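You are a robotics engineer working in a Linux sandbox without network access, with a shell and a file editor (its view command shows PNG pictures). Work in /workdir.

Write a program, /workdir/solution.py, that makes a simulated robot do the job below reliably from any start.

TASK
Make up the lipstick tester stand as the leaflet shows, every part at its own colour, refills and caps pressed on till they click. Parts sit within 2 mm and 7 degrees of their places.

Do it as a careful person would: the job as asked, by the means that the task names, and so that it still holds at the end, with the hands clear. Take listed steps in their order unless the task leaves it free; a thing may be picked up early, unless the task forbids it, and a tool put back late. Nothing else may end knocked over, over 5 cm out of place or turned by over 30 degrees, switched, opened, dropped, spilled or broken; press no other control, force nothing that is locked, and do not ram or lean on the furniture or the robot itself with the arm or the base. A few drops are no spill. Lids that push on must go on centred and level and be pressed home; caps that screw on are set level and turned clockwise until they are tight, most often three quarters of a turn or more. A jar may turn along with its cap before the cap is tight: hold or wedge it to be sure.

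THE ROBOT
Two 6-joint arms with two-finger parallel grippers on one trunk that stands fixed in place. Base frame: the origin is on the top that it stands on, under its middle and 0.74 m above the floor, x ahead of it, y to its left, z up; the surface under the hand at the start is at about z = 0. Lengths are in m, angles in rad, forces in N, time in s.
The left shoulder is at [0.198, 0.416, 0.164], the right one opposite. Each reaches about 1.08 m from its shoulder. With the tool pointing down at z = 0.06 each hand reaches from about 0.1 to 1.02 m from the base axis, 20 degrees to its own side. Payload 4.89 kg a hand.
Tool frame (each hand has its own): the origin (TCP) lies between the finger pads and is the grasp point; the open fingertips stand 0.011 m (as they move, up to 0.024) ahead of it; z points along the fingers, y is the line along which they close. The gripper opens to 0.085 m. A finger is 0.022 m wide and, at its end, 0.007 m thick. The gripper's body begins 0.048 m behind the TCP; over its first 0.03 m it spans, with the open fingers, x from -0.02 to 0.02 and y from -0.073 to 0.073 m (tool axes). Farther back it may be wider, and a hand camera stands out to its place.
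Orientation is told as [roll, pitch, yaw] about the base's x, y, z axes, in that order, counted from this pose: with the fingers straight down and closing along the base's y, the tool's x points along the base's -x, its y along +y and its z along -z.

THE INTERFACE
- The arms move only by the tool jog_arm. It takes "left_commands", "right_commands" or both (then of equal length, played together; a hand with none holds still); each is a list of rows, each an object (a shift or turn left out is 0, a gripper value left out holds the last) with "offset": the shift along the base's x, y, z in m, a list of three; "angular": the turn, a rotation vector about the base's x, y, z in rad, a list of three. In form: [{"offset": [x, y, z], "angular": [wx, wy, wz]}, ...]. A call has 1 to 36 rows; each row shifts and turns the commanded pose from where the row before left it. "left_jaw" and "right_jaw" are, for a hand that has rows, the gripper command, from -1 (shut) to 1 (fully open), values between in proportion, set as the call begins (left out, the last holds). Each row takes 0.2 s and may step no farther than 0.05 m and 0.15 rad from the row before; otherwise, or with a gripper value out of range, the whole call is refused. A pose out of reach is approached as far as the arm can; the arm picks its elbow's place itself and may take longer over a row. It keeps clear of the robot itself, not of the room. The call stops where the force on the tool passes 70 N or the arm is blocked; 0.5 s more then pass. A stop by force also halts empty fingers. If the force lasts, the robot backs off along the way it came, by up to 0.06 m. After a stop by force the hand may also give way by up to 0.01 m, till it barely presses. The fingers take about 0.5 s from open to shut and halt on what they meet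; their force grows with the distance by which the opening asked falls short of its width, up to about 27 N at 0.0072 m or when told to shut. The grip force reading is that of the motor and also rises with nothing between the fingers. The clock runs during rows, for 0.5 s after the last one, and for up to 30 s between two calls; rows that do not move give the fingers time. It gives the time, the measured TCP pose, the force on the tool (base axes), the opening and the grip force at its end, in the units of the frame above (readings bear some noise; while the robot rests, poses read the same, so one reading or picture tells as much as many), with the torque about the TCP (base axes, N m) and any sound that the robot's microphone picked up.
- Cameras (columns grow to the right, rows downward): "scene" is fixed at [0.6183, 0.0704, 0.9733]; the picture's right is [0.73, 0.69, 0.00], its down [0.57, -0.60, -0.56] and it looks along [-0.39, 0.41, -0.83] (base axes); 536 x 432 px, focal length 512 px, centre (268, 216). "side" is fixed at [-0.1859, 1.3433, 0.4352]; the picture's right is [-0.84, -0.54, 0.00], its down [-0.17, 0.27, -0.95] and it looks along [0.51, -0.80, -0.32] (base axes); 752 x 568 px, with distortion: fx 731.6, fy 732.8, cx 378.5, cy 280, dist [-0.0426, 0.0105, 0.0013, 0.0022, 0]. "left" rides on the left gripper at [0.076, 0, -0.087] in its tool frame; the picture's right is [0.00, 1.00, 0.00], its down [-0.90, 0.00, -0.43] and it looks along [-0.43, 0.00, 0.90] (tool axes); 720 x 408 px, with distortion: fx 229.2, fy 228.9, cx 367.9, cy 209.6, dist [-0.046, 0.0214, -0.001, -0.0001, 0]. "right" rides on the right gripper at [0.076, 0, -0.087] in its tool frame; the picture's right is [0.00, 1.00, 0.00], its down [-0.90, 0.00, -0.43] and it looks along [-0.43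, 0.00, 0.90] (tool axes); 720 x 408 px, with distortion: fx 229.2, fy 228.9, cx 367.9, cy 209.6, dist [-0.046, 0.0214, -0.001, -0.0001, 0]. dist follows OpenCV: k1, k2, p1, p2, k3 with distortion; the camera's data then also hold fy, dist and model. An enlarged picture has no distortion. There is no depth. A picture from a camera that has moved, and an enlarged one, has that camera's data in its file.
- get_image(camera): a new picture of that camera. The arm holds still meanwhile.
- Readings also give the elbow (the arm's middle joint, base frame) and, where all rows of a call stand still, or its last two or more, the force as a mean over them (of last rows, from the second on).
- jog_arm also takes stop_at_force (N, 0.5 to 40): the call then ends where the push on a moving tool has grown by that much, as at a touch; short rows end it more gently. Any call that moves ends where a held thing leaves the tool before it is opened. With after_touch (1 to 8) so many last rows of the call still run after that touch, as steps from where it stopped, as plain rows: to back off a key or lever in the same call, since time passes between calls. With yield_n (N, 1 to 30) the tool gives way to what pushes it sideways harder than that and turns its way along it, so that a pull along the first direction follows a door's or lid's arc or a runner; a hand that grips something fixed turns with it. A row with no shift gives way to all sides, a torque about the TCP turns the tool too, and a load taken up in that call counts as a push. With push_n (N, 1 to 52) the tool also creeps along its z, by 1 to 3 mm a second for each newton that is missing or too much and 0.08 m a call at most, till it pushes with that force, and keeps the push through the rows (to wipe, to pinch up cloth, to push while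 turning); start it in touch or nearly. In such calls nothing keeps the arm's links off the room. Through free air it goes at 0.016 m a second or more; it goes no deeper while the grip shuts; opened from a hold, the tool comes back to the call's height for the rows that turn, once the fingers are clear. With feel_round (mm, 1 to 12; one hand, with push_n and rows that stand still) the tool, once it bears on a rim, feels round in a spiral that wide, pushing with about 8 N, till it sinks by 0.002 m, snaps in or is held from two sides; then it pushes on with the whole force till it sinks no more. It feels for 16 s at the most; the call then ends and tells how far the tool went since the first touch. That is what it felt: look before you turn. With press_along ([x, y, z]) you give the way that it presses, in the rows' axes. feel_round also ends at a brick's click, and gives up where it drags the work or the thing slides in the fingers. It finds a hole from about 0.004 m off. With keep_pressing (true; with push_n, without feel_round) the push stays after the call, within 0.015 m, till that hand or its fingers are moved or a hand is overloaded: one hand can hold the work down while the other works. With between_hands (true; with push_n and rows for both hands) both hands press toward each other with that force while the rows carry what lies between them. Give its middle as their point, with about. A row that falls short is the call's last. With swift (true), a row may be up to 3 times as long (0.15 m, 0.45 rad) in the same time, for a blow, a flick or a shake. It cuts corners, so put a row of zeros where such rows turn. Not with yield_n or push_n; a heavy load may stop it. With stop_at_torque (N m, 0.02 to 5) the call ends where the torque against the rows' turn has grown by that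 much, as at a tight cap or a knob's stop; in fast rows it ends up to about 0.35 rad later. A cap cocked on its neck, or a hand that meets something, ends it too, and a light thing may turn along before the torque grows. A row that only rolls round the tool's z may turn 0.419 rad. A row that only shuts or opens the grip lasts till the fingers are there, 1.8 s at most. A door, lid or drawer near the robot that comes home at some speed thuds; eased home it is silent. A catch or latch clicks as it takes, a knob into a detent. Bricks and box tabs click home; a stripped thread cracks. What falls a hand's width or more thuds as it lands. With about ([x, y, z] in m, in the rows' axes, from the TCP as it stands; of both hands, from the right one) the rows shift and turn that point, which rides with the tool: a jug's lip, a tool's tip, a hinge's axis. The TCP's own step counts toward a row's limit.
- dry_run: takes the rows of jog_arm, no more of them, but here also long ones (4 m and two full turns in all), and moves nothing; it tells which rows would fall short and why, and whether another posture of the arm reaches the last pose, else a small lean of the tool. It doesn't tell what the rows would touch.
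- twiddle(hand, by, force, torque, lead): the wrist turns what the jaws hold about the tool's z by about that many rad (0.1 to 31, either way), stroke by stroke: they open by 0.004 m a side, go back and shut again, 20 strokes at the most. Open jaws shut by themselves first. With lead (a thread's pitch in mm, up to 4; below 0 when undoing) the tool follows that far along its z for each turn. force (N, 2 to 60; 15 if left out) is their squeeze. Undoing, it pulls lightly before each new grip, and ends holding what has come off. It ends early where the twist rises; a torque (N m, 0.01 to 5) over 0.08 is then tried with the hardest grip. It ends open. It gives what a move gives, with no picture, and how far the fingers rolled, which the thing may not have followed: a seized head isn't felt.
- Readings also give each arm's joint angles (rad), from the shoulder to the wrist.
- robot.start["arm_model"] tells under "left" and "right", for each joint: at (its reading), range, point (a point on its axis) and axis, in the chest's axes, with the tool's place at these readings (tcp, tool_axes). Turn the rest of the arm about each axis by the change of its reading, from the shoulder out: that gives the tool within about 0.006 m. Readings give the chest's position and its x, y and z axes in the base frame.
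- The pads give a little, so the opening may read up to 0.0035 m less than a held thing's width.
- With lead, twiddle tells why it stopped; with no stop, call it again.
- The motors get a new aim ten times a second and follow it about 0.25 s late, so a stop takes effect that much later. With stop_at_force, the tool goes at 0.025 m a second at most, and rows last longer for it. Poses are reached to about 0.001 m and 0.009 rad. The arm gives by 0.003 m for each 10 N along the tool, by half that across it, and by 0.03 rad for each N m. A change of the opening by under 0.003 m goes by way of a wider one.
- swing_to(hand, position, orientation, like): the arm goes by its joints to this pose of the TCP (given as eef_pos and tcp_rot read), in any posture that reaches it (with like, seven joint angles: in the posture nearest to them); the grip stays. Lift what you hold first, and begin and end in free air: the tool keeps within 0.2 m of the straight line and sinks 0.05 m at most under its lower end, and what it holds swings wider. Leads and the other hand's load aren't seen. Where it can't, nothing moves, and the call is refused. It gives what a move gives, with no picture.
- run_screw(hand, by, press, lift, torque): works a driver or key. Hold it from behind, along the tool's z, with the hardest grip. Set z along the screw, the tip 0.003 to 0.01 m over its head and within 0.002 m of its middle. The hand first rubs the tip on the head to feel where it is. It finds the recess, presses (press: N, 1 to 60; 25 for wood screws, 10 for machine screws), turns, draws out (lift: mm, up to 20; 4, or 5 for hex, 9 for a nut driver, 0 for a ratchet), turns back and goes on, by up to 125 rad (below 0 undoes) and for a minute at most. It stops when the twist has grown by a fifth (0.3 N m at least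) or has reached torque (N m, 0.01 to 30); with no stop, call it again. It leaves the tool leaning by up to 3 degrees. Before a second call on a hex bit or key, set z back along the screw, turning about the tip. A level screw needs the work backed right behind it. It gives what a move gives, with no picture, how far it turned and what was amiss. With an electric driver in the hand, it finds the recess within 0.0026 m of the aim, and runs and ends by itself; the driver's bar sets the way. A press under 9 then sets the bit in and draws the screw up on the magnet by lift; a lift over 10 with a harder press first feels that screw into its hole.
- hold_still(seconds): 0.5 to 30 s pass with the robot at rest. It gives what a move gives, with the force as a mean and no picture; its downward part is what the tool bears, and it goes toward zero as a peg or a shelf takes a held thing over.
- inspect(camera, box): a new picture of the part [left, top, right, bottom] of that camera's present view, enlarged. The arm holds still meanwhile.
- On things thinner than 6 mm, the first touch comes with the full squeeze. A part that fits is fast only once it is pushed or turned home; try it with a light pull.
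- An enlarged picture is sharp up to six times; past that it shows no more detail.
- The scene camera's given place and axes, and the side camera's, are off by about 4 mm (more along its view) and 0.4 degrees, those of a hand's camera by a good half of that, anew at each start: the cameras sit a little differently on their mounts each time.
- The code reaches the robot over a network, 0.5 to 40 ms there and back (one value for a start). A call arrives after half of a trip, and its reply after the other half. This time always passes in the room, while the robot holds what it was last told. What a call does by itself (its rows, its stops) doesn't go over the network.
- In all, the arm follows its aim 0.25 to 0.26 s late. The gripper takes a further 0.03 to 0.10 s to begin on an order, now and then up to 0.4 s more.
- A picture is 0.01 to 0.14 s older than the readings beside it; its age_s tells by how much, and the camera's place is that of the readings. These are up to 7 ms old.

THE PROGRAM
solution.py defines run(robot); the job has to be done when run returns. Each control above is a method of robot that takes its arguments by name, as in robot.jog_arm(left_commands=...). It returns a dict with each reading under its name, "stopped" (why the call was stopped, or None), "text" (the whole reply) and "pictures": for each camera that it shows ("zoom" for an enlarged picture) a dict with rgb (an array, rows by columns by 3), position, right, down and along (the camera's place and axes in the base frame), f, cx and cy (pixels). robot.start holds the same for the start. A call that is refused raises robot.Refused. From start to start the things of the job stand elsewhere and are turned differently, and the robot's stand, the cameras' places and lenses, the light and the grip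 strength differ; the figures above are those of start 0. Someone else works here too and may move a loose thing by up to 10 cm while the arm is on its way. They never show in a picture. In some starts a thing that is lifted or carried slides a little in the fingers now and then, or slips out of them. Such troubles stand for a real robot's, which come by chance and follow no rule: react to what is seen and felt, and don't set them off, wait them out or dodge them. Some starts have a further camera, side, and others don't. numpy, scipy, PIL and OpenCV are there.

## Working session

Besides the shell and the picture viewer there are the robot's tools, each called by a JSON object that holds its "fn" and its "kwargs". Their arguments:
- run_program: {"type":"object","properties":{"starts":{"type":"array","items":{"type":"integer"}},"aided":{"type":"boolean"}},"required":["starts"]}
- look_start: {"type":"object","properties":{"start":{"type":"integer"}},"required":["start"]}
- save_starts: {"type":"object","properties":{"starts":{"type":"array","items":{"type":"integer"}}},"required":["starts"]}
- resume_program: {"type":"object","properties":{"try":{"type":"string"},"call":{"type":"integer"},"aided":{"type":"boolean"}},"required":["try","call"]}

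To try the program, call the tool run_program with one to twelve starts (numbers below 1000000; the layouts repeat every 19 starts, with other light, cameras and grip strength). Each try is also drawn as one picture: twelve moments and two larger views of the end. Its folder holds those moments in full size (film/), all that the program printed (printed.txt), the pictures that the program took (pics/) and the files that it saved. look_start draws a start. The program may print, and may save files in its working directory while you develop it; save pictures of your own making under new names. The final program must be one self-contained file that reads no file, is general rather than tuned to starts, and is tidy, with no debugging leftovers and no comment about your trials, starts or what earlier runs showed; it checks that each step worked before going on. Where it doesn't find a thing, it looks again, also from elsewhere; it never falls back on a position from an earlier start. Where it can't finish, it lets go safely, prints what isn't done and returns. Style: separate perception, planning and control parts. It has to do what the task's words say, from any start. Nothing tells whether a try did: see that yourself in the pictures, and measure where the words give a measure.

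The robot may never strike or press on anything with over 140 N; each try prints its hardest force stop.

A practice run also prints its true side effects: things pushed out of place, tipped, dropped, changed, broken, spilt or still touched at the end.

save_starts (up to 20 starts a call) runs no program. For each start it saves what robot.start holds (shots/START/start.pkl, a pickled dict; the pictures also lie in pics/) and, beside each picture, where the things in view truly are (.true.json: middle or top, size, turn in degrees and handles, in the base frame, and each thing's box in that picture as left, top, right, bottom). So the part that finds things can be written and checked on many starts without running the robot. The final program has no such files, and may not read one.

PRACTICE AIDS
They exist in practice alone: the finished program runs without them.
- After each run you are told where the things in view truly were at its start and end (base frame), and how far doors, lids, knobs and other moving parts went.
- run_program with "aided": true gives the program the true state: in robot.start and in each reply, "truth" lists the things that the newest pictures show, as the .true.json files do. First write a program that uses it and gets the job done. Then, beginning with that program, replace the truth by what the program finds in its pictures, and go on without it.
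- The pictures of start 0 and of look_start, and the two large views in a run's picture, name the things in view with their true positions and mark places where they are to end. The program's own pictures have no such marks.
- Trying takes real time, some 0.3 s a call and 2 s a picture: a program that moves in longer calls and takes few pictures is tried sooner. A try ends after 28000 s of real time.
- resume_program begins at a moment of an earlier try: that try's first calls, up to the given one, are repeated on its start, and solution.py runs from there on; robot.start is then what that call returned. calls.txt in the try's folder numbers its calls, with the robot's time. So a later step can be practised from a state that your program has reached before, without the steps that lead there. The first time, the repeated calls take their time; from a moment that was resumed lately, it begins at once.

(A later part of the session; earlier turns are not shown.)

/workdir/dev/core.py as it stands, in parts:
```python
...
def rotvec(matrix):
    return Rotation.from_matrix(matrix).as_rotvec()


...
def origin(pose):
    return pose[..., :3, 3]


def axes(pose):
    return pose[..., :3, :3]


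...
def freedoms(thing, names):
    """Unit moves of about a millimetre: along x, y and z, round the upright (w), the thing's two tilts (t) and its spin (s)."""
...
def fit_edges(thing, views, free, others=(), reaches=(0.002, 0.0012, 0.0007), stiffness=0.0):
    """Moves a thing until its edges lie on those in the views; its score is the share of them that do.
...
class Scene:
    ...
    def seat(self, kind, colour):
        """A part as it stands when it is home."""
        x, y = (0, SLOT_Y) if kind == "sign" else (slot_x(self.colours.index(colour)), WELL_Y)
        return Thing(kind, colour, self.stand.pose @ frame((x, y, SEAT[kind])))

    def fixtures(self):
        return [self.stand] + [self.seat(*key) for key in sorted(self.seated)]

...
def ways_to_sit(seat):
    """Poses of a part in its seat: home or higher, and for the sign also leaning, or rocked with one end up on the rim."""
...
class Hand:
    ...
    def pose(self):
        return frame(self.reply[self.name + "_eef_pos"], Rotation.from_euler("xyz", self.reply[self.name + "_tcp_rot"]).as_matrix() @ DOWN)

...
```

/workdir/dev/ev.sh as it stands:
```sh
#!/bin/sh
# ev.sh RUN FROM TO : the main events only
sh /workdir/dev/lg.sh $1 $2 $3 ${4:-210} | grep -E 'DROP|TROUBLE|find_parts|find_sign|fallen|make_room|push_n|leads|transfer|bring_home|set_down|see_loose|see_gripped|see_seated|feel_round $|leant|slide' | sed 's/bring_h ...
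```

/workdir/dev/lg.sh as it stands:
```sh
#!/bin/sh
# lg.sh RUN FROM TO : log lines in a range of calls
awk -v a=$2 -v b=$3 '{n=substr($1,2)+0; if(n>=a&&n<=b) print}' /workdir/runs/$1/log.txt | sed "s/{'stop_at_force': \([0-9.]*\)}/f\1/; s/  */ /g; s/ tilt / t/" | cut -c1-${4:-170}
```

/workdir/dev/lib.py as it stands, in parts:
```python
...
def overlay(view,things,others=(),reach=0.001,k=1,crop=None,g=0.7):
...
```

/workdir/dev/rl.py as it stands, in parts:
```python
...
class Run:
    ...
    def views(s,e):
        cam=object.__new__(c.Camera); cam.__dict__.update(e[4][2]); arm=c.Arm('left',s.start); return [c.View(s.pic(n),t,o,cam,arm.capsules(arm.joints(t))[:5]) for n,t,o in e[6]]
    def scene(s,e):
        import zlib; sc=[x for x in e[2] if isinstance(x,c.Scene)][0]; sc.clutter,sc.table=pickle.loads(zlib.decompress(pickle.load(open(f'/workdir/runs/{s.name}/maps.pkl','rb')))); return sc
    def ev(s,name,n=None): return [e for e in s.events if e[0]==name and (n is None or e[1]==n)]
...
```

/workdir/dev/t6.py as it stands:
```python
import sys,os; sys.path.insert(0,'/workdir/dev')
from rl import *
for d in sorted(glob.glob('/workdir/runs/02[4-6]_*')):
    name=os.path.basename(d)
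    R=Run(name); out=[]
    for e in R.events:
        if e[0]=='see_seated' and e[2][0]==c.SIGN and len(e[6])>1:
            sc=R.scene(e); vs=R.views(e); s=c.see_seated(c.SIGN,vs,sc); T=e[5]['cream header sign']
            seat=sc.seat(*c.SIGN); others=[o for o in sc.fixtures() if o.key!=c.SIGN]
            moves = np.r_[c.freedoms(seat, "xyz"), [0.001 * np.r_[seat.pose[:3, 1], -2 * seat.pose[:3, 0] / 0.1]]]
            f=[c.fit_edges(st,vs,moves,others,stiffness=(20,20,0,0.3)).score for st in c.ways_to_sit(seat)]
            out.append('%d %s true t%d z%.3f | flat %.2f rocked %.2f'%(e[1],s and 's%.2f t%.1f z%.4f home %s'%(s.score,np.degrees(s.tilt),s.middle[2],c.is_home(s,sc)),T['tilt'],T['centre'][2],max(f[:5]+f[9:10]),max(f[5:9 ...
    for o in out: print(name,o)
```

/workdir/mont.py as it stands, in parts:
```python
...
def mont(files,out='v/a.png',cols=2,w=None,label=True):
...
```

```bash
cd /workdir && sh dev/ev.sh 028_start132 45 135 170 | head -40;  sh dev/lg.sh 028_start132 215 250 170 | grep -v "see_stand\|jog f4"
```

```text
#49 485s >> [('cap', 'orange')]
#58 506s find_parts pink cap 0.70 err (-0.2 -0.4 0.0) t0/0; purple cap 0.66 err (1.0 0.1 0.0) tilt 0/0; red cap 0.60 err (1.1 0.2 0.0) tilt 0/0
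#58 506s leads (0.207 0.708) (0.084 0.858) (0.063 0.932) (0.071 0.323) (0.193 0.156) (0.147 0.914) | true [([0.207, 0.709, 0.024], 179)]
#64 523s transfer c25.2 lean -120 doubt 1.3 direct False
#67 535s see_loose orange cap s0.96 d(-0.1 0.3 0.0) err (-0.4 -0.1 0.0) t180/179
#72 541s see_gripped orange cap s0.92 d(0.4 -0.2 0.1) err (0.3 -0.1 0.1) t180/180
#73 542s set_down 
#80 558s >> [('cap', 'orange')]
#80 558s transfer c5.0 lean 50 doubt 0.4 direct True
#84 568s see_loose orange cap s0.86 d(-1.0 -0.2 0.0) err (0.0 -0.2 0.5) t90/90
#89 575s see_gripped orange cap s0.76 d(-0.4 0.0 0.1) err (-0.1 0.4 -0.4) t90/90
#91 581s TROUBLE the part is not in the fingers
#91 581s >> [('cap', 'orange')]
#99 596s find_parts pink cap 0.68 err (0.1 -0.2 0.0) t0/0; purple cap 0.67 err (0.9 0.1 0.0) tilt 0/0; red cap 0.66 err (0.9 0.3 0.0) tilt 0/0; orange cap 0.51 err (0.7 0
#99 596s leads (0.237 0.571) (0.276 0.677) (0.026 0.264) (0.083 0.108) | true [([0.276, 0.679, 0.011], 90)]
#105 609s find_parts 
#111 626s find_parts pink cap 0.76 err (-0.2 0.1 0.0) t0/0; orange cap 0.73 err (0.5 0.0 -0.5) tilt 90/90; red cap 0.73 err (0.4 0.5 0.0) tilt 0/0
#111 626s transfer c12.8 lean 76 doubt 3.6 direct True
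#114 641s see_loose orange cap s0.92 d(-0.1 -0.4 0.0) err (0.4 -0.4 -0.5) t90/90
#119 647s see_gripped orange cap s0.90 d(-0.1 -0.6 0.1) err (-0.4 -0.0 -0.3) t90/89
#132 674s feel_round 
#133 678s jog {'push_n': 8, 'feel_round': 5, 'press_along': [0, 0, -1]} (235.3 592.5 85.2) F (0.0 -0.6 1.7) w21.3 snap STOP 3 it sank and bears again, or is held from two
#215 816s see_held sign s0.93 d(0.9 0.2 0.5) a(0.0 -0.3 -0.0) err (0.2 0.2 1.0) t0/0
#218 822s see_held sign s0.96 d(-0.2 -0.0 0.0) a(-0.0 0.1 -0.0) err (0.1 0.3 0.8) t0/0
#219 823s press_home 
#220 828s jog f5 (256.9 618.9 112.8) F (-0.4 1.4 0.6) w3.6 STOP 19 touch 
#220 828s release 
#224 831s see_seated 1 None
#224 831s stand_views 
#230 840s see_seated 3 None
#230 840s TROUBLE the part is not in its seat
#230 840s bring_home [('sign', '')]
#230 840s search [('sign', '')]
#238 856s locate_stand stand s0.96 d(0.0 0.0 0.0) a(0.0 0.0 0.1) err (0.4 -0.7 0.0) t0/0
#238 856s find_parts 
#238 856s find_sign sign 0.24 err (-0.9 0.1 -7.0) t0/2
#238 856s find_fallen_sign 4 views sign 0.82 err (-0.7 -0.3 0.2) t2/2 at (0.255 0.618 0.062) up -83
#238 856s leads (0.255 0.619) (0.042 0.818) (0.026 0.650) (0.096 0.768) (0.028 0.716) (0.036 0.756) | true [([0.256, 0.618, 0.062], 2)]
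#246 877s find_fallen_sign 4 views sign 0.60 err (-0.4 -0.6 6.1) t2/2 at (0.256 0.617 0.068) up -83
```

```bash
cd /workdir && sh dev/lg.sh 028_start132 246 273 170 | grep -v "see_stand\|jog f4"; cat > dev/t7.py <<'E'
import sys,os; sys.path.insert(0,'/workdir/dev')
from rl import *
R=Run(sys.argv[1])
e=R.ev('see_seated',int(sys.argv[2]))[0]
sc=R.scene(e); vs=R.views(e); seat=sc.seat(*c.SIGN); others=[o for o in sc.fixtures() if o.key!=c.SIGN]
moves = np.r_[c.freedoms(seat, "xyz"), [0.001 * np.r_[seat.pose[:3, 1], -2 * seat.pose[:3, 0] / 0.1]]]
F=[]
for st in c.ways_to_sit(seat)[:5]+c.ways_to_sit(seat)[9:10]:
    for f in (c.fit_edges(st,vs,moves,others,stiffness=(20,20,0,0.3)),c.fit_edges(st,vs,'xyzts',others,(0.003,0.002,0.001,0.0007))):
        rel=np.linalg.inv(seat.pose)@f.pose; F.append(f)
        print(e[1],'%.2f'%f.score,np.round(1e3*c.origin(rel),1),np.round(np.degrees(c.rotvec(c.axes(rel))),1))
f=max(F[::2],key=lambda f:f.score)
mont([overlay(v,[f],others) for v in vs],'/workdir/v/a.png',2,w=600)
E
OMP_NUM_THREADS=1 python3 dev/t7.py 028_start132 230
```

```text
#246 877s find_fallen_sign 4 views sign 0.60 err (-0.4 -0.6 6.1) t2/2 at (0.256 0.617 0.068) up -83
#253 892s see_gripped sign s0.66 d(0.9 -0.1 0.0) a(0.0 0.0 0.0) err (1.4 -0.4 6.2) t0/0
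#253 892s press_home 
#254 894s jog f5 (252.2 618.6 118.7) F (0.1 0.0 0.2) w4.1 STOP 4 touch 
#255 895s jog f12 (252.1 618.9 118.9) F (0.0 0.2 0.1) w4.1 STOP 5 touch 
#255 895s release 
#259 899s see_seated 1 None
#259 899s stand_views 
#265 912s see_seated 3 sign s0.89 d(0.4 -0.1 -0.1) a(-0.1 -0.0 -0.0) err (-0.1 0.2 -0.1) t0/0
#265 912s review 
#265 912s stand_views 
#271 924s see_seated 3 orange cap s0.68 d(0.3 0.7 0.6) a(0.0 0.0 0.0) err (0.0 -0.3 0.6) t0/0
#271 924s see_seated 3 pink cap s0.68 d(0.5 0.2 0.6) a(0.0 0.0 0.0) err (-0.0 0.3 0.6) t0/0
#271 924s see_seated 3 purple cap s0.79 d(0.2 0.6 0.1) a(0.0 0.0 0.0) err (0.3 -0.1 0.1) t0/0
#271 924s see_seated 3 red cap s0.81 d(-0.0 0.6 0.3) a(0.0 0.0 0.0) err (0.0 0.3 0.3) t0/0
#271 924s see_seated 3 sign s0.86 d(0.9 0.2 -0.2) a(0.1 0.0 0.0) err (0.0 0.4 -0.2) t0/0
#273 928s end cpu 69 rss 246
230 0.48 [ 0.  -1.1  0.6] [-1.1 -0.   0. ]
230 0.51 [-0.  -1.9  0.4] [-1.6 -0.   0.1]
230 0.46 [ 0.  -1.1  3.3] [-0.7 -0.   0. ]
230 0.49 [ 0.  -1.5  3.5] [-1.   0.   0.2]
230 0.47 [ 0.1 -1.   6.8] [-0.3 -0.   0. ]
230 0.60 [ 0.3 -1.1 10. ] [ 0.1 -0.6  0. ]
230 0.56 [-0.2 -0.9 10.6] [0.2 0.  0. ]
230 0.59 [-0.1 -1.1 10.3] [ 0.1 -0.   0.1]
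230 0.46 [-0.2  1.   1.4] [3.4 0.  0. ]
230 0.90 [-0.1 -0.1  1.3] [1.8 0.  0.1]
230 0.25 [0.6 0.5 0.5] [-2.5 -0.   0. ]
230 0.29 [ 0.1 -1.5  0.3] [-3.6  0.7  1.1]
```

View /workdir/v/a.png

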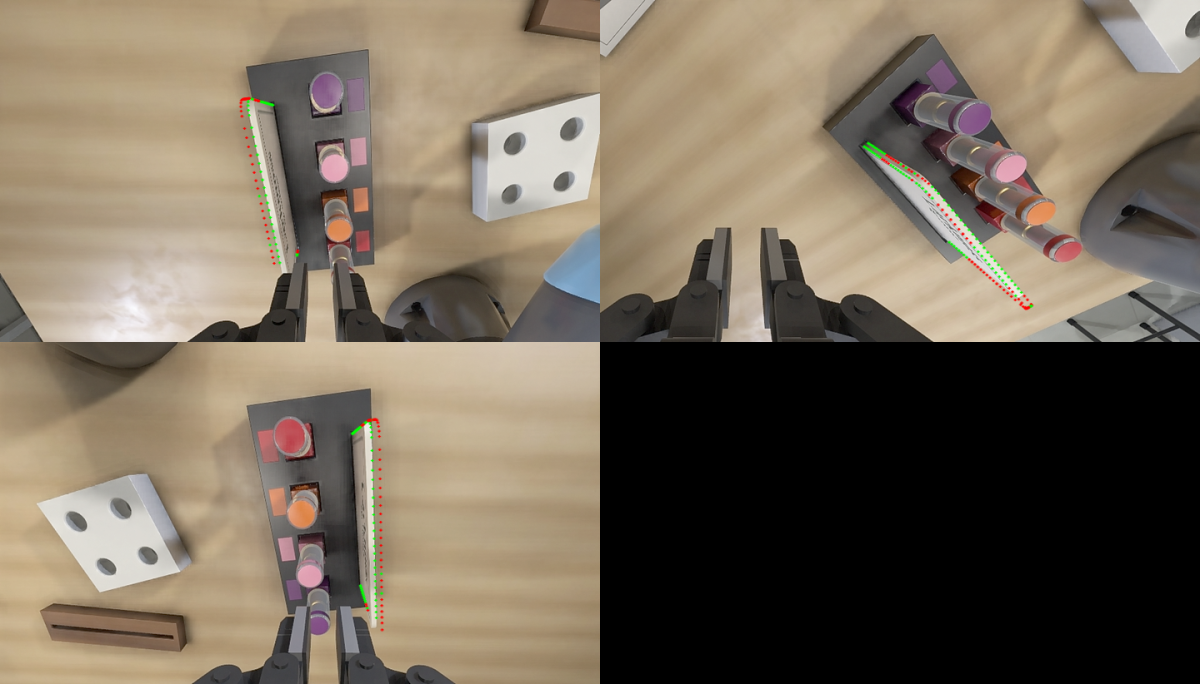

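```bash
cd /workdir && cat build.sh && wc -l src/* && grep -n "ways_to_sit" -r src dev/t6.py dev/t7.py
```

```text
cd /workdir; cat src/*.py > dev/core.py
if [ "$1" = rec ]; then cat dev/core.py dev/rec.py $2 > solution.py; fi
if [ "$1" = final ]; then cp dev/core.py solution.py; fi
   277 src/a_base.py
   110 src/b_things.py
   351 src/c_see.py
   316 src/d_fine.py
   372 src/e_map.py
   448 src/f_plan.py
   122 src/g_hand.py
   462 src/h_job.py
  2458 total
src/e_map.py:348:def ways_to_sit(seat):
src/e_map.py:364:        fits = [fit_edges(start, some, moves, others, stiffness=(20, 20, 0, 0.3)[:len(moves)]) for start in ways_to_sit(seat)]
dev/t6.py:11:            f=[c.fit_edges(st,vs,moves,others,stiffness=(20,20,0,0.3)).score for st in c.ways_to_sit(seat)]
dev/t7.py:8:for st in c.ways_to_sit(seat)[:5]+c.ways_to_sit(seat)[9:10]:
```

```bash
cd /workdir && cat src/e_map.py
```

```text
LEVELS = np.array([0.004, 0.015, 0.026, 0.04, 0.055, 0.07, 0.085, 0.1, 0.115])
TALLEST, TALL_SLOPE, BOARD_AREA, WALL, DROP = 0.28, 2.0, 0.035, 1.0, 0.2
FIRM = 60


def disc(radius):
    return cv2.getStructuringElement(cv2.MORPH_ELLIPSE, (2 * int(round(radius / TABLE_GRID.cell)) + 1,) * 2)


def footprint(points):
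    """The cells of the table that lie under the hull of some points."""
    mask = np.zeros(TABLE_GRID.shape, np.uint8)
    cv2.fillConvexPoly(mask, np.int32(np.round(16 * cv2.convexHull(np.float32(TABLE_GRID.cells(points))))), 1, shift=4)
    return mask > 0


class Clutter:
    """How high things that are no part of the job may stand, carved out from where views show bare table."""

    def __init__(self, bases):
        self.bases = bases
        self.bare, self.sight = np.zeros((2, len(LEVELS)) + TABLE_GRID.shape, np.float32)

    def add(self, view, known):
        bare = np.uint8(view["table"] > 0.4)
        for thing in known:
            if view.faces(thing.corners):
                grown = thing.corners + 0.005 * unit(thing.corners - thing.middle)
                cv2.fillConvexPoly(bare, cv2.convexHull(np.int32(view.project(grown))), 1)
        bare = np.float32(cv2.erode(bare, np.ones((3, 3), np.uint8))) * view["open"]
        for k, level in enumerate(LEVELS):
            self.bare[k] += TABLE_GRID.warp(view, bare, level)
            self.sight[k] += TABLE_GRID.warp(view, view["open"], level)

    def maps(self, holder):
        """The heights, and the mask of free table.

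        What is not seen bare, ahead or to the right, counts as clutter too. A large patch of it is a leaflet's board,
        which leans back; all beyond the table's far edge counts as wall.
        """
        free = self.bare > np.clip(0.3 * self.sight, 0.6, 2.6)
        free[:3] &= np.logical_and.accumulate(free[3::-1])[:0:-1]
        labels, _ = ndimage.label(cv2.morphologyEx(np.uint8(free[0]), cv2.MORPH_OPEN, disc(0.012)))
        table = labels == 1 + np.bincount(labels.ravel(), minlength=2)[1:].argmax()
        seen = np.array([TABLE_GRID.point(*cell) for cell in np.argwhere(table)[::7]])
        within = footprint(np.concatenate([seen, seen + X, seen - Y]))
        blocked = ~free[0] & (cv2.erode(np.uint8(within), disc(0.045)) > 0)
        for base in self.bases:
            blocked &= ~footprint(base + circle(0.11))
        if holder:
            blocked &= ~footprint(carry(holder.pose, square(0.086, 0.03)))
        blocked = cv2.morphologyEx(np.uint8(blocked), cv2.MORPH_OPEN, np.ones((3, 3), np.uint8))
        inward = cv2.distanceTransform(np.uint8((blocked > 0) | ~cv2.dilate(np.uint8(table), disc(0.003)).astype(bool)), cv2.DIST_L2, 3) * TABLE_GRID.cell
        hull = np.where(free.any(0), LEVELS[free.argmax(0)], np.minimum(LEVELS[-1] + TALL_SLOPE * inward, TALLEST))
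        labels, _ = ndimage.label(blocked)
        board = (blocked > 0) & (np.bincount(labels.ravel())[labels] * TABLE_GRID.cell ** 2 > BOARD_AREA)
        front = ndimage.grey_closing(np.where(board.any(1), board.argmax(1), board.shape[1]), 41)
        behind = (np.arange(board.shape[1]) - front[:, None]) * TABLE_GRID.cell
        hull = np.where(board & (behind > -0.007), np.minimum(hull, 0.015 + TALL_SLOPE * behind), hull) * blocked
        for rows in range(-9, 10):
            aslant = behind.take(np.arange(len(behind)) + rows, 0, mode="clip")
            hull = np.maximum(hull, np.minimum(TALL_SLOPE * aslant, TALLEST) * (aslant > 4 * abs(rows) * TABLE_GRID.cell))
        walls = np.arange(TABLE_GRID.shape[1]) > np.percentile(np.nonzero(table)[1], 99.9) + 0.02 / TABLE_GRID.cell
        return cv2.dilate(np.float32(hull + WALL * walls), disc(0.003)), table


@dataclass
class Scene:
    """All that is known of the table: the stand with the parts seated in it, the loose parts and the clutter."""
    stand: Thing
    colours: list
    clutter: np.ndarray
    table: np.ndarray
    rack: Thing = None
    holder: Thing = None
    loose: dict = field(default_factory=dict)
    seated: set = field(default_factory=set)
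    rejected: list = field(default_factory=list)
    searched: list = field(default_factory=list)

    @property
    def edge_row(self):
        """The row of cells along the table's left edge."""
        return np.flatnonzero(self.table.sum(1) > 50).max()

    def seat(self, kind, colour):
        """A part as it stands when it is home."""
        x, y = (0, SLOT_Y) if kind == "sign" else (slot_x(self.colours.index(colour)), WELL_Y)
        return Thing(kind, colour, self.stand.pose @ frame((x, y, SEAT[kind])))

    def fixtures(self):
        return [self.stand] + [self.seat(*key) for key in sorted(self.seated)]

    def supports(self):
        return [thing for thing in (self.stand, self.rack) if thing]

    def over_seat(self, part):
        """Whether a part stands in its seat, home or not."""
        offset = origin(part.pose) - origin(self.seat(*part.key).pose)
        return norm(offset[:2]) < 0.003 and offset[2] < MOUTH[part.kind] - SEAT[part.kind] - 0.004 and part.tilt < 0.085

    def topmost(self):
        """The seated parts that have no other seated on them."""
        above = {"case": "refill", "refill": "cap"}
        return [(kind, colour) for kind, colour in sorted(self.seated) if (above.get(kind), colour) not in self.seated]

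    def clear(self, thing):
        """Drops what was taken for clutter in the place of a thing."""
        if self.clutter is not None:
            self.clutter[cv2.dilate(np.uint8(footprint(thing.corners)), disc(0.012)) > 0] = 0

    def is_news(self, part):
        """Whether a part is seen well, and either in a new place or better than before."""
        known = self.loose.get(part.key)
        return part.score > 0.5 and (not known or norm(part.middle - known.middle) > 0.012 or part.score > known.score + 0.05)

    def note(self, parts):
        """Takes in loose parts that new views show."""
        for part in parts:
            if part.key not in self.loose:
                self.clear(part)
            self.loose[part.key] = part
            if part.kind == "sign" and abs(origin(part.pose)[2] - SIGN_FOOT) < 0.002 and part.tilt < 0.1:
                self.holder = Thing("holder", "", standing(origin(part.pose) * (1, 1, 0), bearing(part.pose[:3, 0])))

    def note_rack(self, rack):
        if rack:
            self.rack = rack
            self.clear(rack)

    def things(self, but=None):
        """All known things but one part, and but the refill that this part would cover."""
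        covered = ("refill", but[1]) if but and but[0] == "cap" else None
        things = self.fixtures() + list(self.loose.values()) + [self.rack, self.holder]
        return [thing for thing in things if thing and thing.key not in (but, covered)]

    def relief(self, but=None):
        """The height of what stands on each cell of the table; beyond its left edge there is a drop."""
        heights = self.clutter.copy()
        beyond = heights[self.edge_row + 3:]
        beyond[beyond == 0] = -DROP
        for thing in self.things(but):
            for solid in SHAPES[thing.kind]:
                points = carry(thing.pose, solid.points)
                under = footprint(points)
                heights[under] = np.maximum(heights[under], points[:, 2].max())
        return heights


def survey_scene(views, stand, colours, bases):
    """Builds the scene from views of the whole table."""
    rack, sign = find_rack(views), find_sign(views)
    scene = Scene(stand, colours, None, None, rack)
    scene.note(find_parts(views, scene) + [sign] * bool(sign))
    clutter = Clutter([base * (1, 1, 0) for base in bases])
    for view in views:
        clutter.add(view, [thing for thing in scene.things() if thing.kind not in ("sign", "holder")])
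    scene.clutter, scene.table = clutter.maps(scene.holder)
    return scene


def pale_places(views, scene, point):
    """Groups of places round a point that are pale from all sides and belong to nothing known, the nearest group first."""
    levels, heights, shares = np.array([0.003, 0.018, 0.033, 0.048, 0.063, 0.1]), scene.relief(SIGN), []
    searched = footprint(point + circle(0.24)) & (cv2.dilate(np.uint8(scene.table), disc(0.03)) > 0) & (scene.clutter < 0.03)
    for level in levels:
        sight = sum(TABLE_GRID.warp(v, v["open"], level) for v in views)
        share = np.float32(sum(TABLE_GRID.warp(v, v["pale"] * v["open"], level) for v in views) / np.maximum(sight, 2))
        shares.append((cv2.dilate(share, disc(0.006)) * searched * (heights < level + 0.008))[::4, ::4])
    labels, count = ndimage.label(np.array(shares) > 0.55, np.ones((3, 3, 3)))
    depth, groups = ndimage.uniform_filter(np.array(shares), (1, 5, 5)), []
    for cells in (np.argwhere(labels == k + 1) for k in range(count)):
        best = cells[np.argsort(-depth[tuple(cells.T)])[:400]]
        groups += [np.array([TABLE_GRID.point(4 * row, 4 * column) + levels[k] * Z for k, row, column in best])] * (len(best) > 12)
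    return sorted(groups, key=lambda places: norm(places - point).min())[:3]


def sign_guesses(places, views, count=4):
    """Unlike poses of the sign with its middle at one of some places, in which it covers pale pixels and has none round it."""
    yaw, tilt, roll = (a.ravel() for a in np.meshgrid(*map(np.radians, (range(0, 360, 12), range(0, 91, 10), (0, 12, -12, 90)))))
    attitudes = Rotation.from_euler("ZXY", np.c_[yaw, tilt, roll][(tilt < 1.5) | (roll == 0)]).as_matrix()
    face = np.array([(x, 0, z) for x in (-0.06, -0.03, 0.03, 0.06) for z in (-0.04, 0, 0.04)])
    rim = np.array([(x, 0, z) for x in (-0.082, -0.05, 0.05, 0.082) for z in (-0.062, -0.03, 0.03, 0.062) if (abs(x) > 0.07) != (abs(z) > 0.05)])
    lowest = places[:, 2:] - 0.07 * abs(attitudes[:, 2, 0]) - 0.05 * abs(attitudes[:, 2, 2])
    rows, columns = np.nonzero((lowest > -0.008) & ((lowest < 0.034) | (places[:, 2:] > 0.09)))
    poses, merits, found = frame(places[rows], attitudes[columns]), [], []
    for some in np.array_split(poses, len(poses) // 20000 + 1):
        inner, outer = carry(some, face), carry(some, rim)
        merits.append(sum((v.sample("pale", inner) - v.sample("table", inner)).mean(1) - 0.7 * v.sample("pale", outer).mean(1) for v in views))
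    for pose in poses[np.argsort(-np.concatenate(merits))[:300]] @ frame(-HEIGHT["sign"] / 2 * Z):
        sign = Thing("sign", "", pose)
        if len(found) < count and all(norm(sign.corners[:, None] - other.corners).min(0).max() > 0.025 for other in found):
            found.append(sign)
    return found


def sign_as_it_rests(sign, views, others):
    """The sign with its round corners at the end where the views show them, and flat on the table if it is nearly so."""
    def square_foot(way):
        tips = carry(way.pose, np.array([(x, 0, 0.0015) for x in (-0.0685, 0.0685)]))
        return np.mean(np.concatenate([v.sample("pale", tips)[v.unhidden(tips, others, 0.001)] for v in views] + [[0.5]]))
    sign = max(sign, turned_over(sign), key=lambda way: square_foot(way) + 2 * way.pose[2, 2] ** 3)
    if abs(sign.corners[:, 2]).max() < 0.011:
        return fit_edges(replace(sign, pose=flat_sign(sign.middle, bearing(sign.pose[:3, 2]))), views, "xyw", others)
    return fit_edges(sign, views, "xyzts", others)


def find_fallen_sign(views, scene, point):
    """The header sign somewhere round a point, however it stands, leans or lies."""
    others, fits = scene.things(SIGN), []
    plain = [view.without([scene.rack.corners] if scene.rack else []) for view in views]
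    for places in pale_places(plain, scene, point):
        for guess in sign_guesses(places, plain):
            rough = fit_shape(guess, plain, "xyzts", (0.008, 0.008, 0.005, 0.004, 0.003, 0.002, 0.001))
            sign = sign_as_it_rests(fit_edges(rough, views, "xyzts", others, (0.008, 0.005, 0.003)), views, others)
            shown = sum(view.unhidden(sign.corners, (), 0).mean() > 0.7 for view in views)
            if shown > 1 and sign.corners[:, 2].min() > -0.004 and scene.table[footprint(sign.middle + circle(0.04, 8))].any():
                fits.append(replace(sign, score=0.7 * sign.score + 0.3 * rough.score))
    return max(fits, key=lambda sign: sign.score, default=None)


def find_upturned_cap(colour, views, scene, point):
    """A cap near a point that stands on its top, and so shows a grey body and but a thin ring of its colour; or None."""
    feet = point * (1, 1, 0) + np.mgrid[-0.02:0.021:0.002, -0.02:0.021:0.002, :1].reshape(3, -1).T
    body = feet[:, None] + np.concatenate([circle(0.009, 8) + height * Z for height in (0.02, HEIGHT["cap"])])
    grey = np.mean([view.sample("grey", body).mean(1) for view in views], 0)
    cap = turned_over(Thing("cap", colour, standing(feet[grey.argmax()])))
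    cap = fit_edges(cap, views, "xy", scene.things(cap.key), (0.004, 0.002, 0.001))
    ring = {name: sum(view.sample(name, carry(cap.pose, circle(0.0104) + 0.043 * Z)).sum() for view in views) for name in COLOURS}
    return cap if cap.score > 0.6 and grey.max() > 0.8 and ring[colour] + 2 > 0.3 * max(ring.values()) else None


def leads(key, views, scene):
    """Places worth a close look for a missing part: spare spots of its colour, and new things on the bare table."""
    known, last, clutter = scene.things(key), scene.loose.get(key), Clutter([])
    for view in views:
        clutter.add(view, known)
    bare = cv2.erode(np.uint8(scene.table & (scene.clutter == 0)), disc(0.006)) > 0
    covered = bare & (clutter.sight[0] > 1.5) & (clutter.bare[0] < 0.25 * clutter.sight[0])
    _, _, stats, middles = cv2.connectedComponentsWithStats(cv2.morphologyEx(np.uint8(covered), cv2.MORPH_OPEN, disc(0.003)))
    found = [(TABLE_GRID.point(*middle[::-1]), min(area / (600 if key == SIGN else 40), 1)) for middle, area in zip(middles[1:], stats[1:, 4])]
    for point, near in spare_spots(views, key[1], known) if key != SIGN else ():
        old = scene.clutter[footprint(point + circle(0.012, 8))]
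        if scene.table[footprint(point + circle(0.03, 8))].any() and old.min(initial=1) < 0.03:
            found.append((point * (1, 1, 0), 0.1 if old.any() else 0.5 + 0.15 * len(near)))
    found = [(Thing(*key, flat_sign(point, 0.0)) if key == SIGN else Thing("spot", "", frame(point)), merit) for point, merit in found]
    if key == SIGN:
        signs = find_sign(views), last and find_fallen_sign(best_views(views, last.middle) or views, scene, last.middle)
        found += [(sign, 2.5 * sign.score) for sign in signs if sign]
    spots = []
    for spot, _ in sorted(found, key=lambda lead: (norm(lead[0].middle - last.middle) if last else 0) - lead[1]):
        if all(norm(spot.middle - other.middle) > 0.03 for other in spots + scene.searched):
            spots.append(spot)
    return spots


def locate_stand(views, scene):
    """The stand wherever it may be in these views, or None."""
    stand = find_stand(views, scene.colours)[0]
    if stand:
        others = replace(scene, stand=stand).fixtures()[1:]
        stand = fit_edges(stand, best_views(views, stand.middle, 3) or views, "xyw", others, (0.005, 0.003, 0.0015))
    return stand if stand and stand.score > 0.35 else None


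def hiding(scene, thing):
    """The known things that may hide some of this one."""
    return [other for other in scene.things() if other.key != thing.key and norm(other.middle - thing.middle) < 0.16]


def see_loose(part, view, scene, earlier=()):
    """A loose part as one close view shows it; None if it is no longer there. Earlier views help to tell its ends apart."""
    free = posture(part)
    rough = fit_shape(part, [view], free.replace("z", "").replace("t", ""))
    seen = max((fit_edges(start, [view], free, hiding(scene, part)) for start in (part, rough)), key=lambda fit: fit.score)
    if "z" in free:
        seen = settled(seen, view.eye, scene.supports())
        seen = fit_edges(seen, [view], posture(seen).replace("z", ""), hiding(scene, part), (0.001, 0.0007))
    there = seen.score > 0.6 or seen.score > 0.25 and Window(view, seen).likeness(seen, False) > 0.35
    return mouth_found(seen, [view, *earlier], hiding(scene, part)) if there else None


def fit_in_hand(part, view, moves, stiffness, reaches=(0.002, 0.0012, 0.0007)):
    """Fits a part between the pads, and scores it by the edges that a slide would shift."""
    part = fit_edges(part, [view], moves, (), reaches, stiffness)
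    edges = Edges(part, view, 0.0012)
    telling = 0.05 + (edges.ways @ axes(part.pose).T @ view.tool[:3, 1]) ** 2
    found = np.minimum(2.5 * edges.weights, edges.trust) * np.exp(-(edges.errors(part.pose) / 3.5) ** 2)
    return replace(part, score=float(telling @ found / (telling @ edges.trust + 1)))


def see_gripped(part, view):
    """A part that the fingers have just closed on, and that still rests on its surface; None if it is not there."""
    closing = view.tool[:3, 1]
    moves = 0.001 * np.array([np.r_[closing, 0 * X], np.r_[unit(np.cross(closing, Z)), 0 * X], np.r_[Z, 0 * X]])
    fits = [fit_in_hand(replace(part, pose=nudged(part, far * moves[1])), view, moves, (10, 1, FIRM)) for far in (0, -2.5, 2.5, -5, 5, -8, 8)]
    seen = max(fits, key=lambda fit: fit.score - 20 * norm(fit.middle - part.middle))
    return seen if seen.score > 0.5 else see_held(replace(seen, score=1.0), view)


def see_held(part, view):
    """A part in the fingers: it is where it was gripped, unless the view shows clearly that it slid or swung."""
    closing = view.tool[:3, 1]
    axis = max(part.pose[:3, 2], -view.tool[:3, 2], key=lambda way: abs(way @ closing) < 0.85)
    pivot, lever = np.cross(closing, part.middle - origin(view.tool)), norm(origin(part.pose) - origin(view.tool))
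    moves = 0.001 * np.array([np.r_[closing, 0 * X], np.r_[axis, 0 * X], np.r_[np.cross(closing, axis), 0 * X], np.r_[pivot, closing] / lever])
    firm = fit_in_hand(part, view, moves, (10, FIRM, FIRM, FIRM), (0.001, 0.0007))
    if firm.score > max(part.score - 0.08, 0.6):
        return firm

    def best(start, move, offsets, stiffness):
        starts = (replace(start, pose=nudged(start, far * move)) for far in offsets)
        return max((fit_in_hand(start, view, moves, stiffness) for start in starts), key=lambda fit: fit.score)
    swings, loose = 3 * np.arange(-int(75 * lever), int(75 * lever) + 1), (10, 0.5, FIRM, 0.5)
    slid = best(part, moves[1], (0, -3, -6, -9, -13), (10, 0, FIRM, FIRM))
    swung = max(best(part, moves[3], swings, loose), best(slid, moves[3], swings, loose), key=lambda fit: fit.score)
    swung = best(swung, moves[1], (0, -3, 3, -6), loose)
    anyhow = best(fit_shape(part, [view], moves), moves[2], (0, -2, 2), (10, 1, 1, 1))
    seen = max(zip((firm, slid, swung, anyhow), (0, 0.08, 0.15, 0.22)), key=lambda fit: fit[0].score - fit[1])[0]
    return seen if seen.score > 0.3 else None


def by_its_end(sign, view):
    """The sign, seen edge-on over the black stand, moved along its length till its end lies where the picture darkens most."""
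    eye, ring = carry(np.linalg.inv(sign.pose), view.eye[None])[0], SIGN_RING[:, [0, 2, 1]]
    outward, slides = np.sign(eye[0]) * X, np.arange(-0.008, 0.008, 0.0002)
    end = ring[np.argmax(unit(ring - eye) @ outward)]
    lines = carry(sign.pose, end + slides[:, None] * outward + np.array([-0.0007, 0, 0.0007])[:, None, None] * Y)
    fall = -ndimage.gaussian_filter1d(np.log(view.sample("light", lines).mean(0) + 0.02), 3, order=1) * (abs(slides) < 0.006)
    if unit(eye - end)[2] < 0.8 or fall.max() < 0.03 or not view.unhidden(lines[1], (), 0).all():
        return sign
    return replace(sign, pose=sign.pose @ frame(slides[fall.argmax()] * outward))


def see_stand(view, scene, held=None):
    """The stand as one close view shows it: the known one if the view shows too little of it, None if it has moved."""
    others = scene.fixtures()[1:] + [held] * bool(held)
    stand = fit_edges(scene.stand, [view], "xyw", others, (0.003, 0.0015, 0.0008))
    marks = [carry(stand.pose, square(0.008, 0.004, slot_x(k), SWATCH_Y) + STAND_TOP * Z) for k in range(4)]
    coloured = np.concatenate([view.sample(colour, points)[view.unhidden(points, others, 0.002)] for colour, points in zip(scene.colours, marks)])
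    if len(coloured) > 2 and coloured.mean() < 0.3:
        return None
    return stand if len(coloured) > 5 and stand.score > 0.6 else scene.stand


def ways_to_sit(seat):
    """Poses of a part in its seat: home or higher, and for the sign also leaning, or rocked with one end up on the rim."""
    poses = [shifted(seat.pose, up * Z) for up in (0, 0.004, 0.008, 0.012)]
    for side in (1, -1) if seat.kind == "sign" else ():
        poses += [seat.pose @ frame(0 * X, turn(side * 0.05 * X))]
        poses += [seat.pose @ frame((side * far, 0, 0.0072), turn(-side * 0.103 * Y)) for far in (0.003, 0.0055, 0.008, 0.0105)]
    return [replace(seat, pose=pose) for pose in poses]


def see_seated(key, views, scene):
    """A part as it stands in its seat, home or not; None if the views do not show it there."""
    seat = scene.seat(*key)
    others = [other for other in scene.fixtures() if other.key != key and other.key != ("refill", seat.colour)]
    alone = [[view] for view in views if key != SIGN or abs(unit(view.eye - seat.middle) @ seat.pose[:3, 1]) > 0.15]
    moves = np.r_[freedoms(seat, "xyz"), [0.001 * np.r_[seat.pose[:3, 1], -2 * seat.pose[:3, 0] / HEIGHT["sign"]]]][:3 + (key == SIGN)]
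    for some in [views] * (len(views) > 1) + alone:
        fits = [fit_edges(start, some, moves, others, stiffness=(20, 20, 0, 0.3)[:len(moves)]) for start in ways_to_sit(seat)]
        best = max(fits, key=lambda fit: fit.score - 10 * norm(fit.middle - seat.middle))
        if best.score > (0.5 if len(some) == len(views) else 0.58):
            return mouth_found(best, some, others)
    return None


def is_home(part, scene):
    return bool(part) and part.tilt < 0.033 and abs(part.middle - scene.seat(*part.key).middle).max() < 0.003
```

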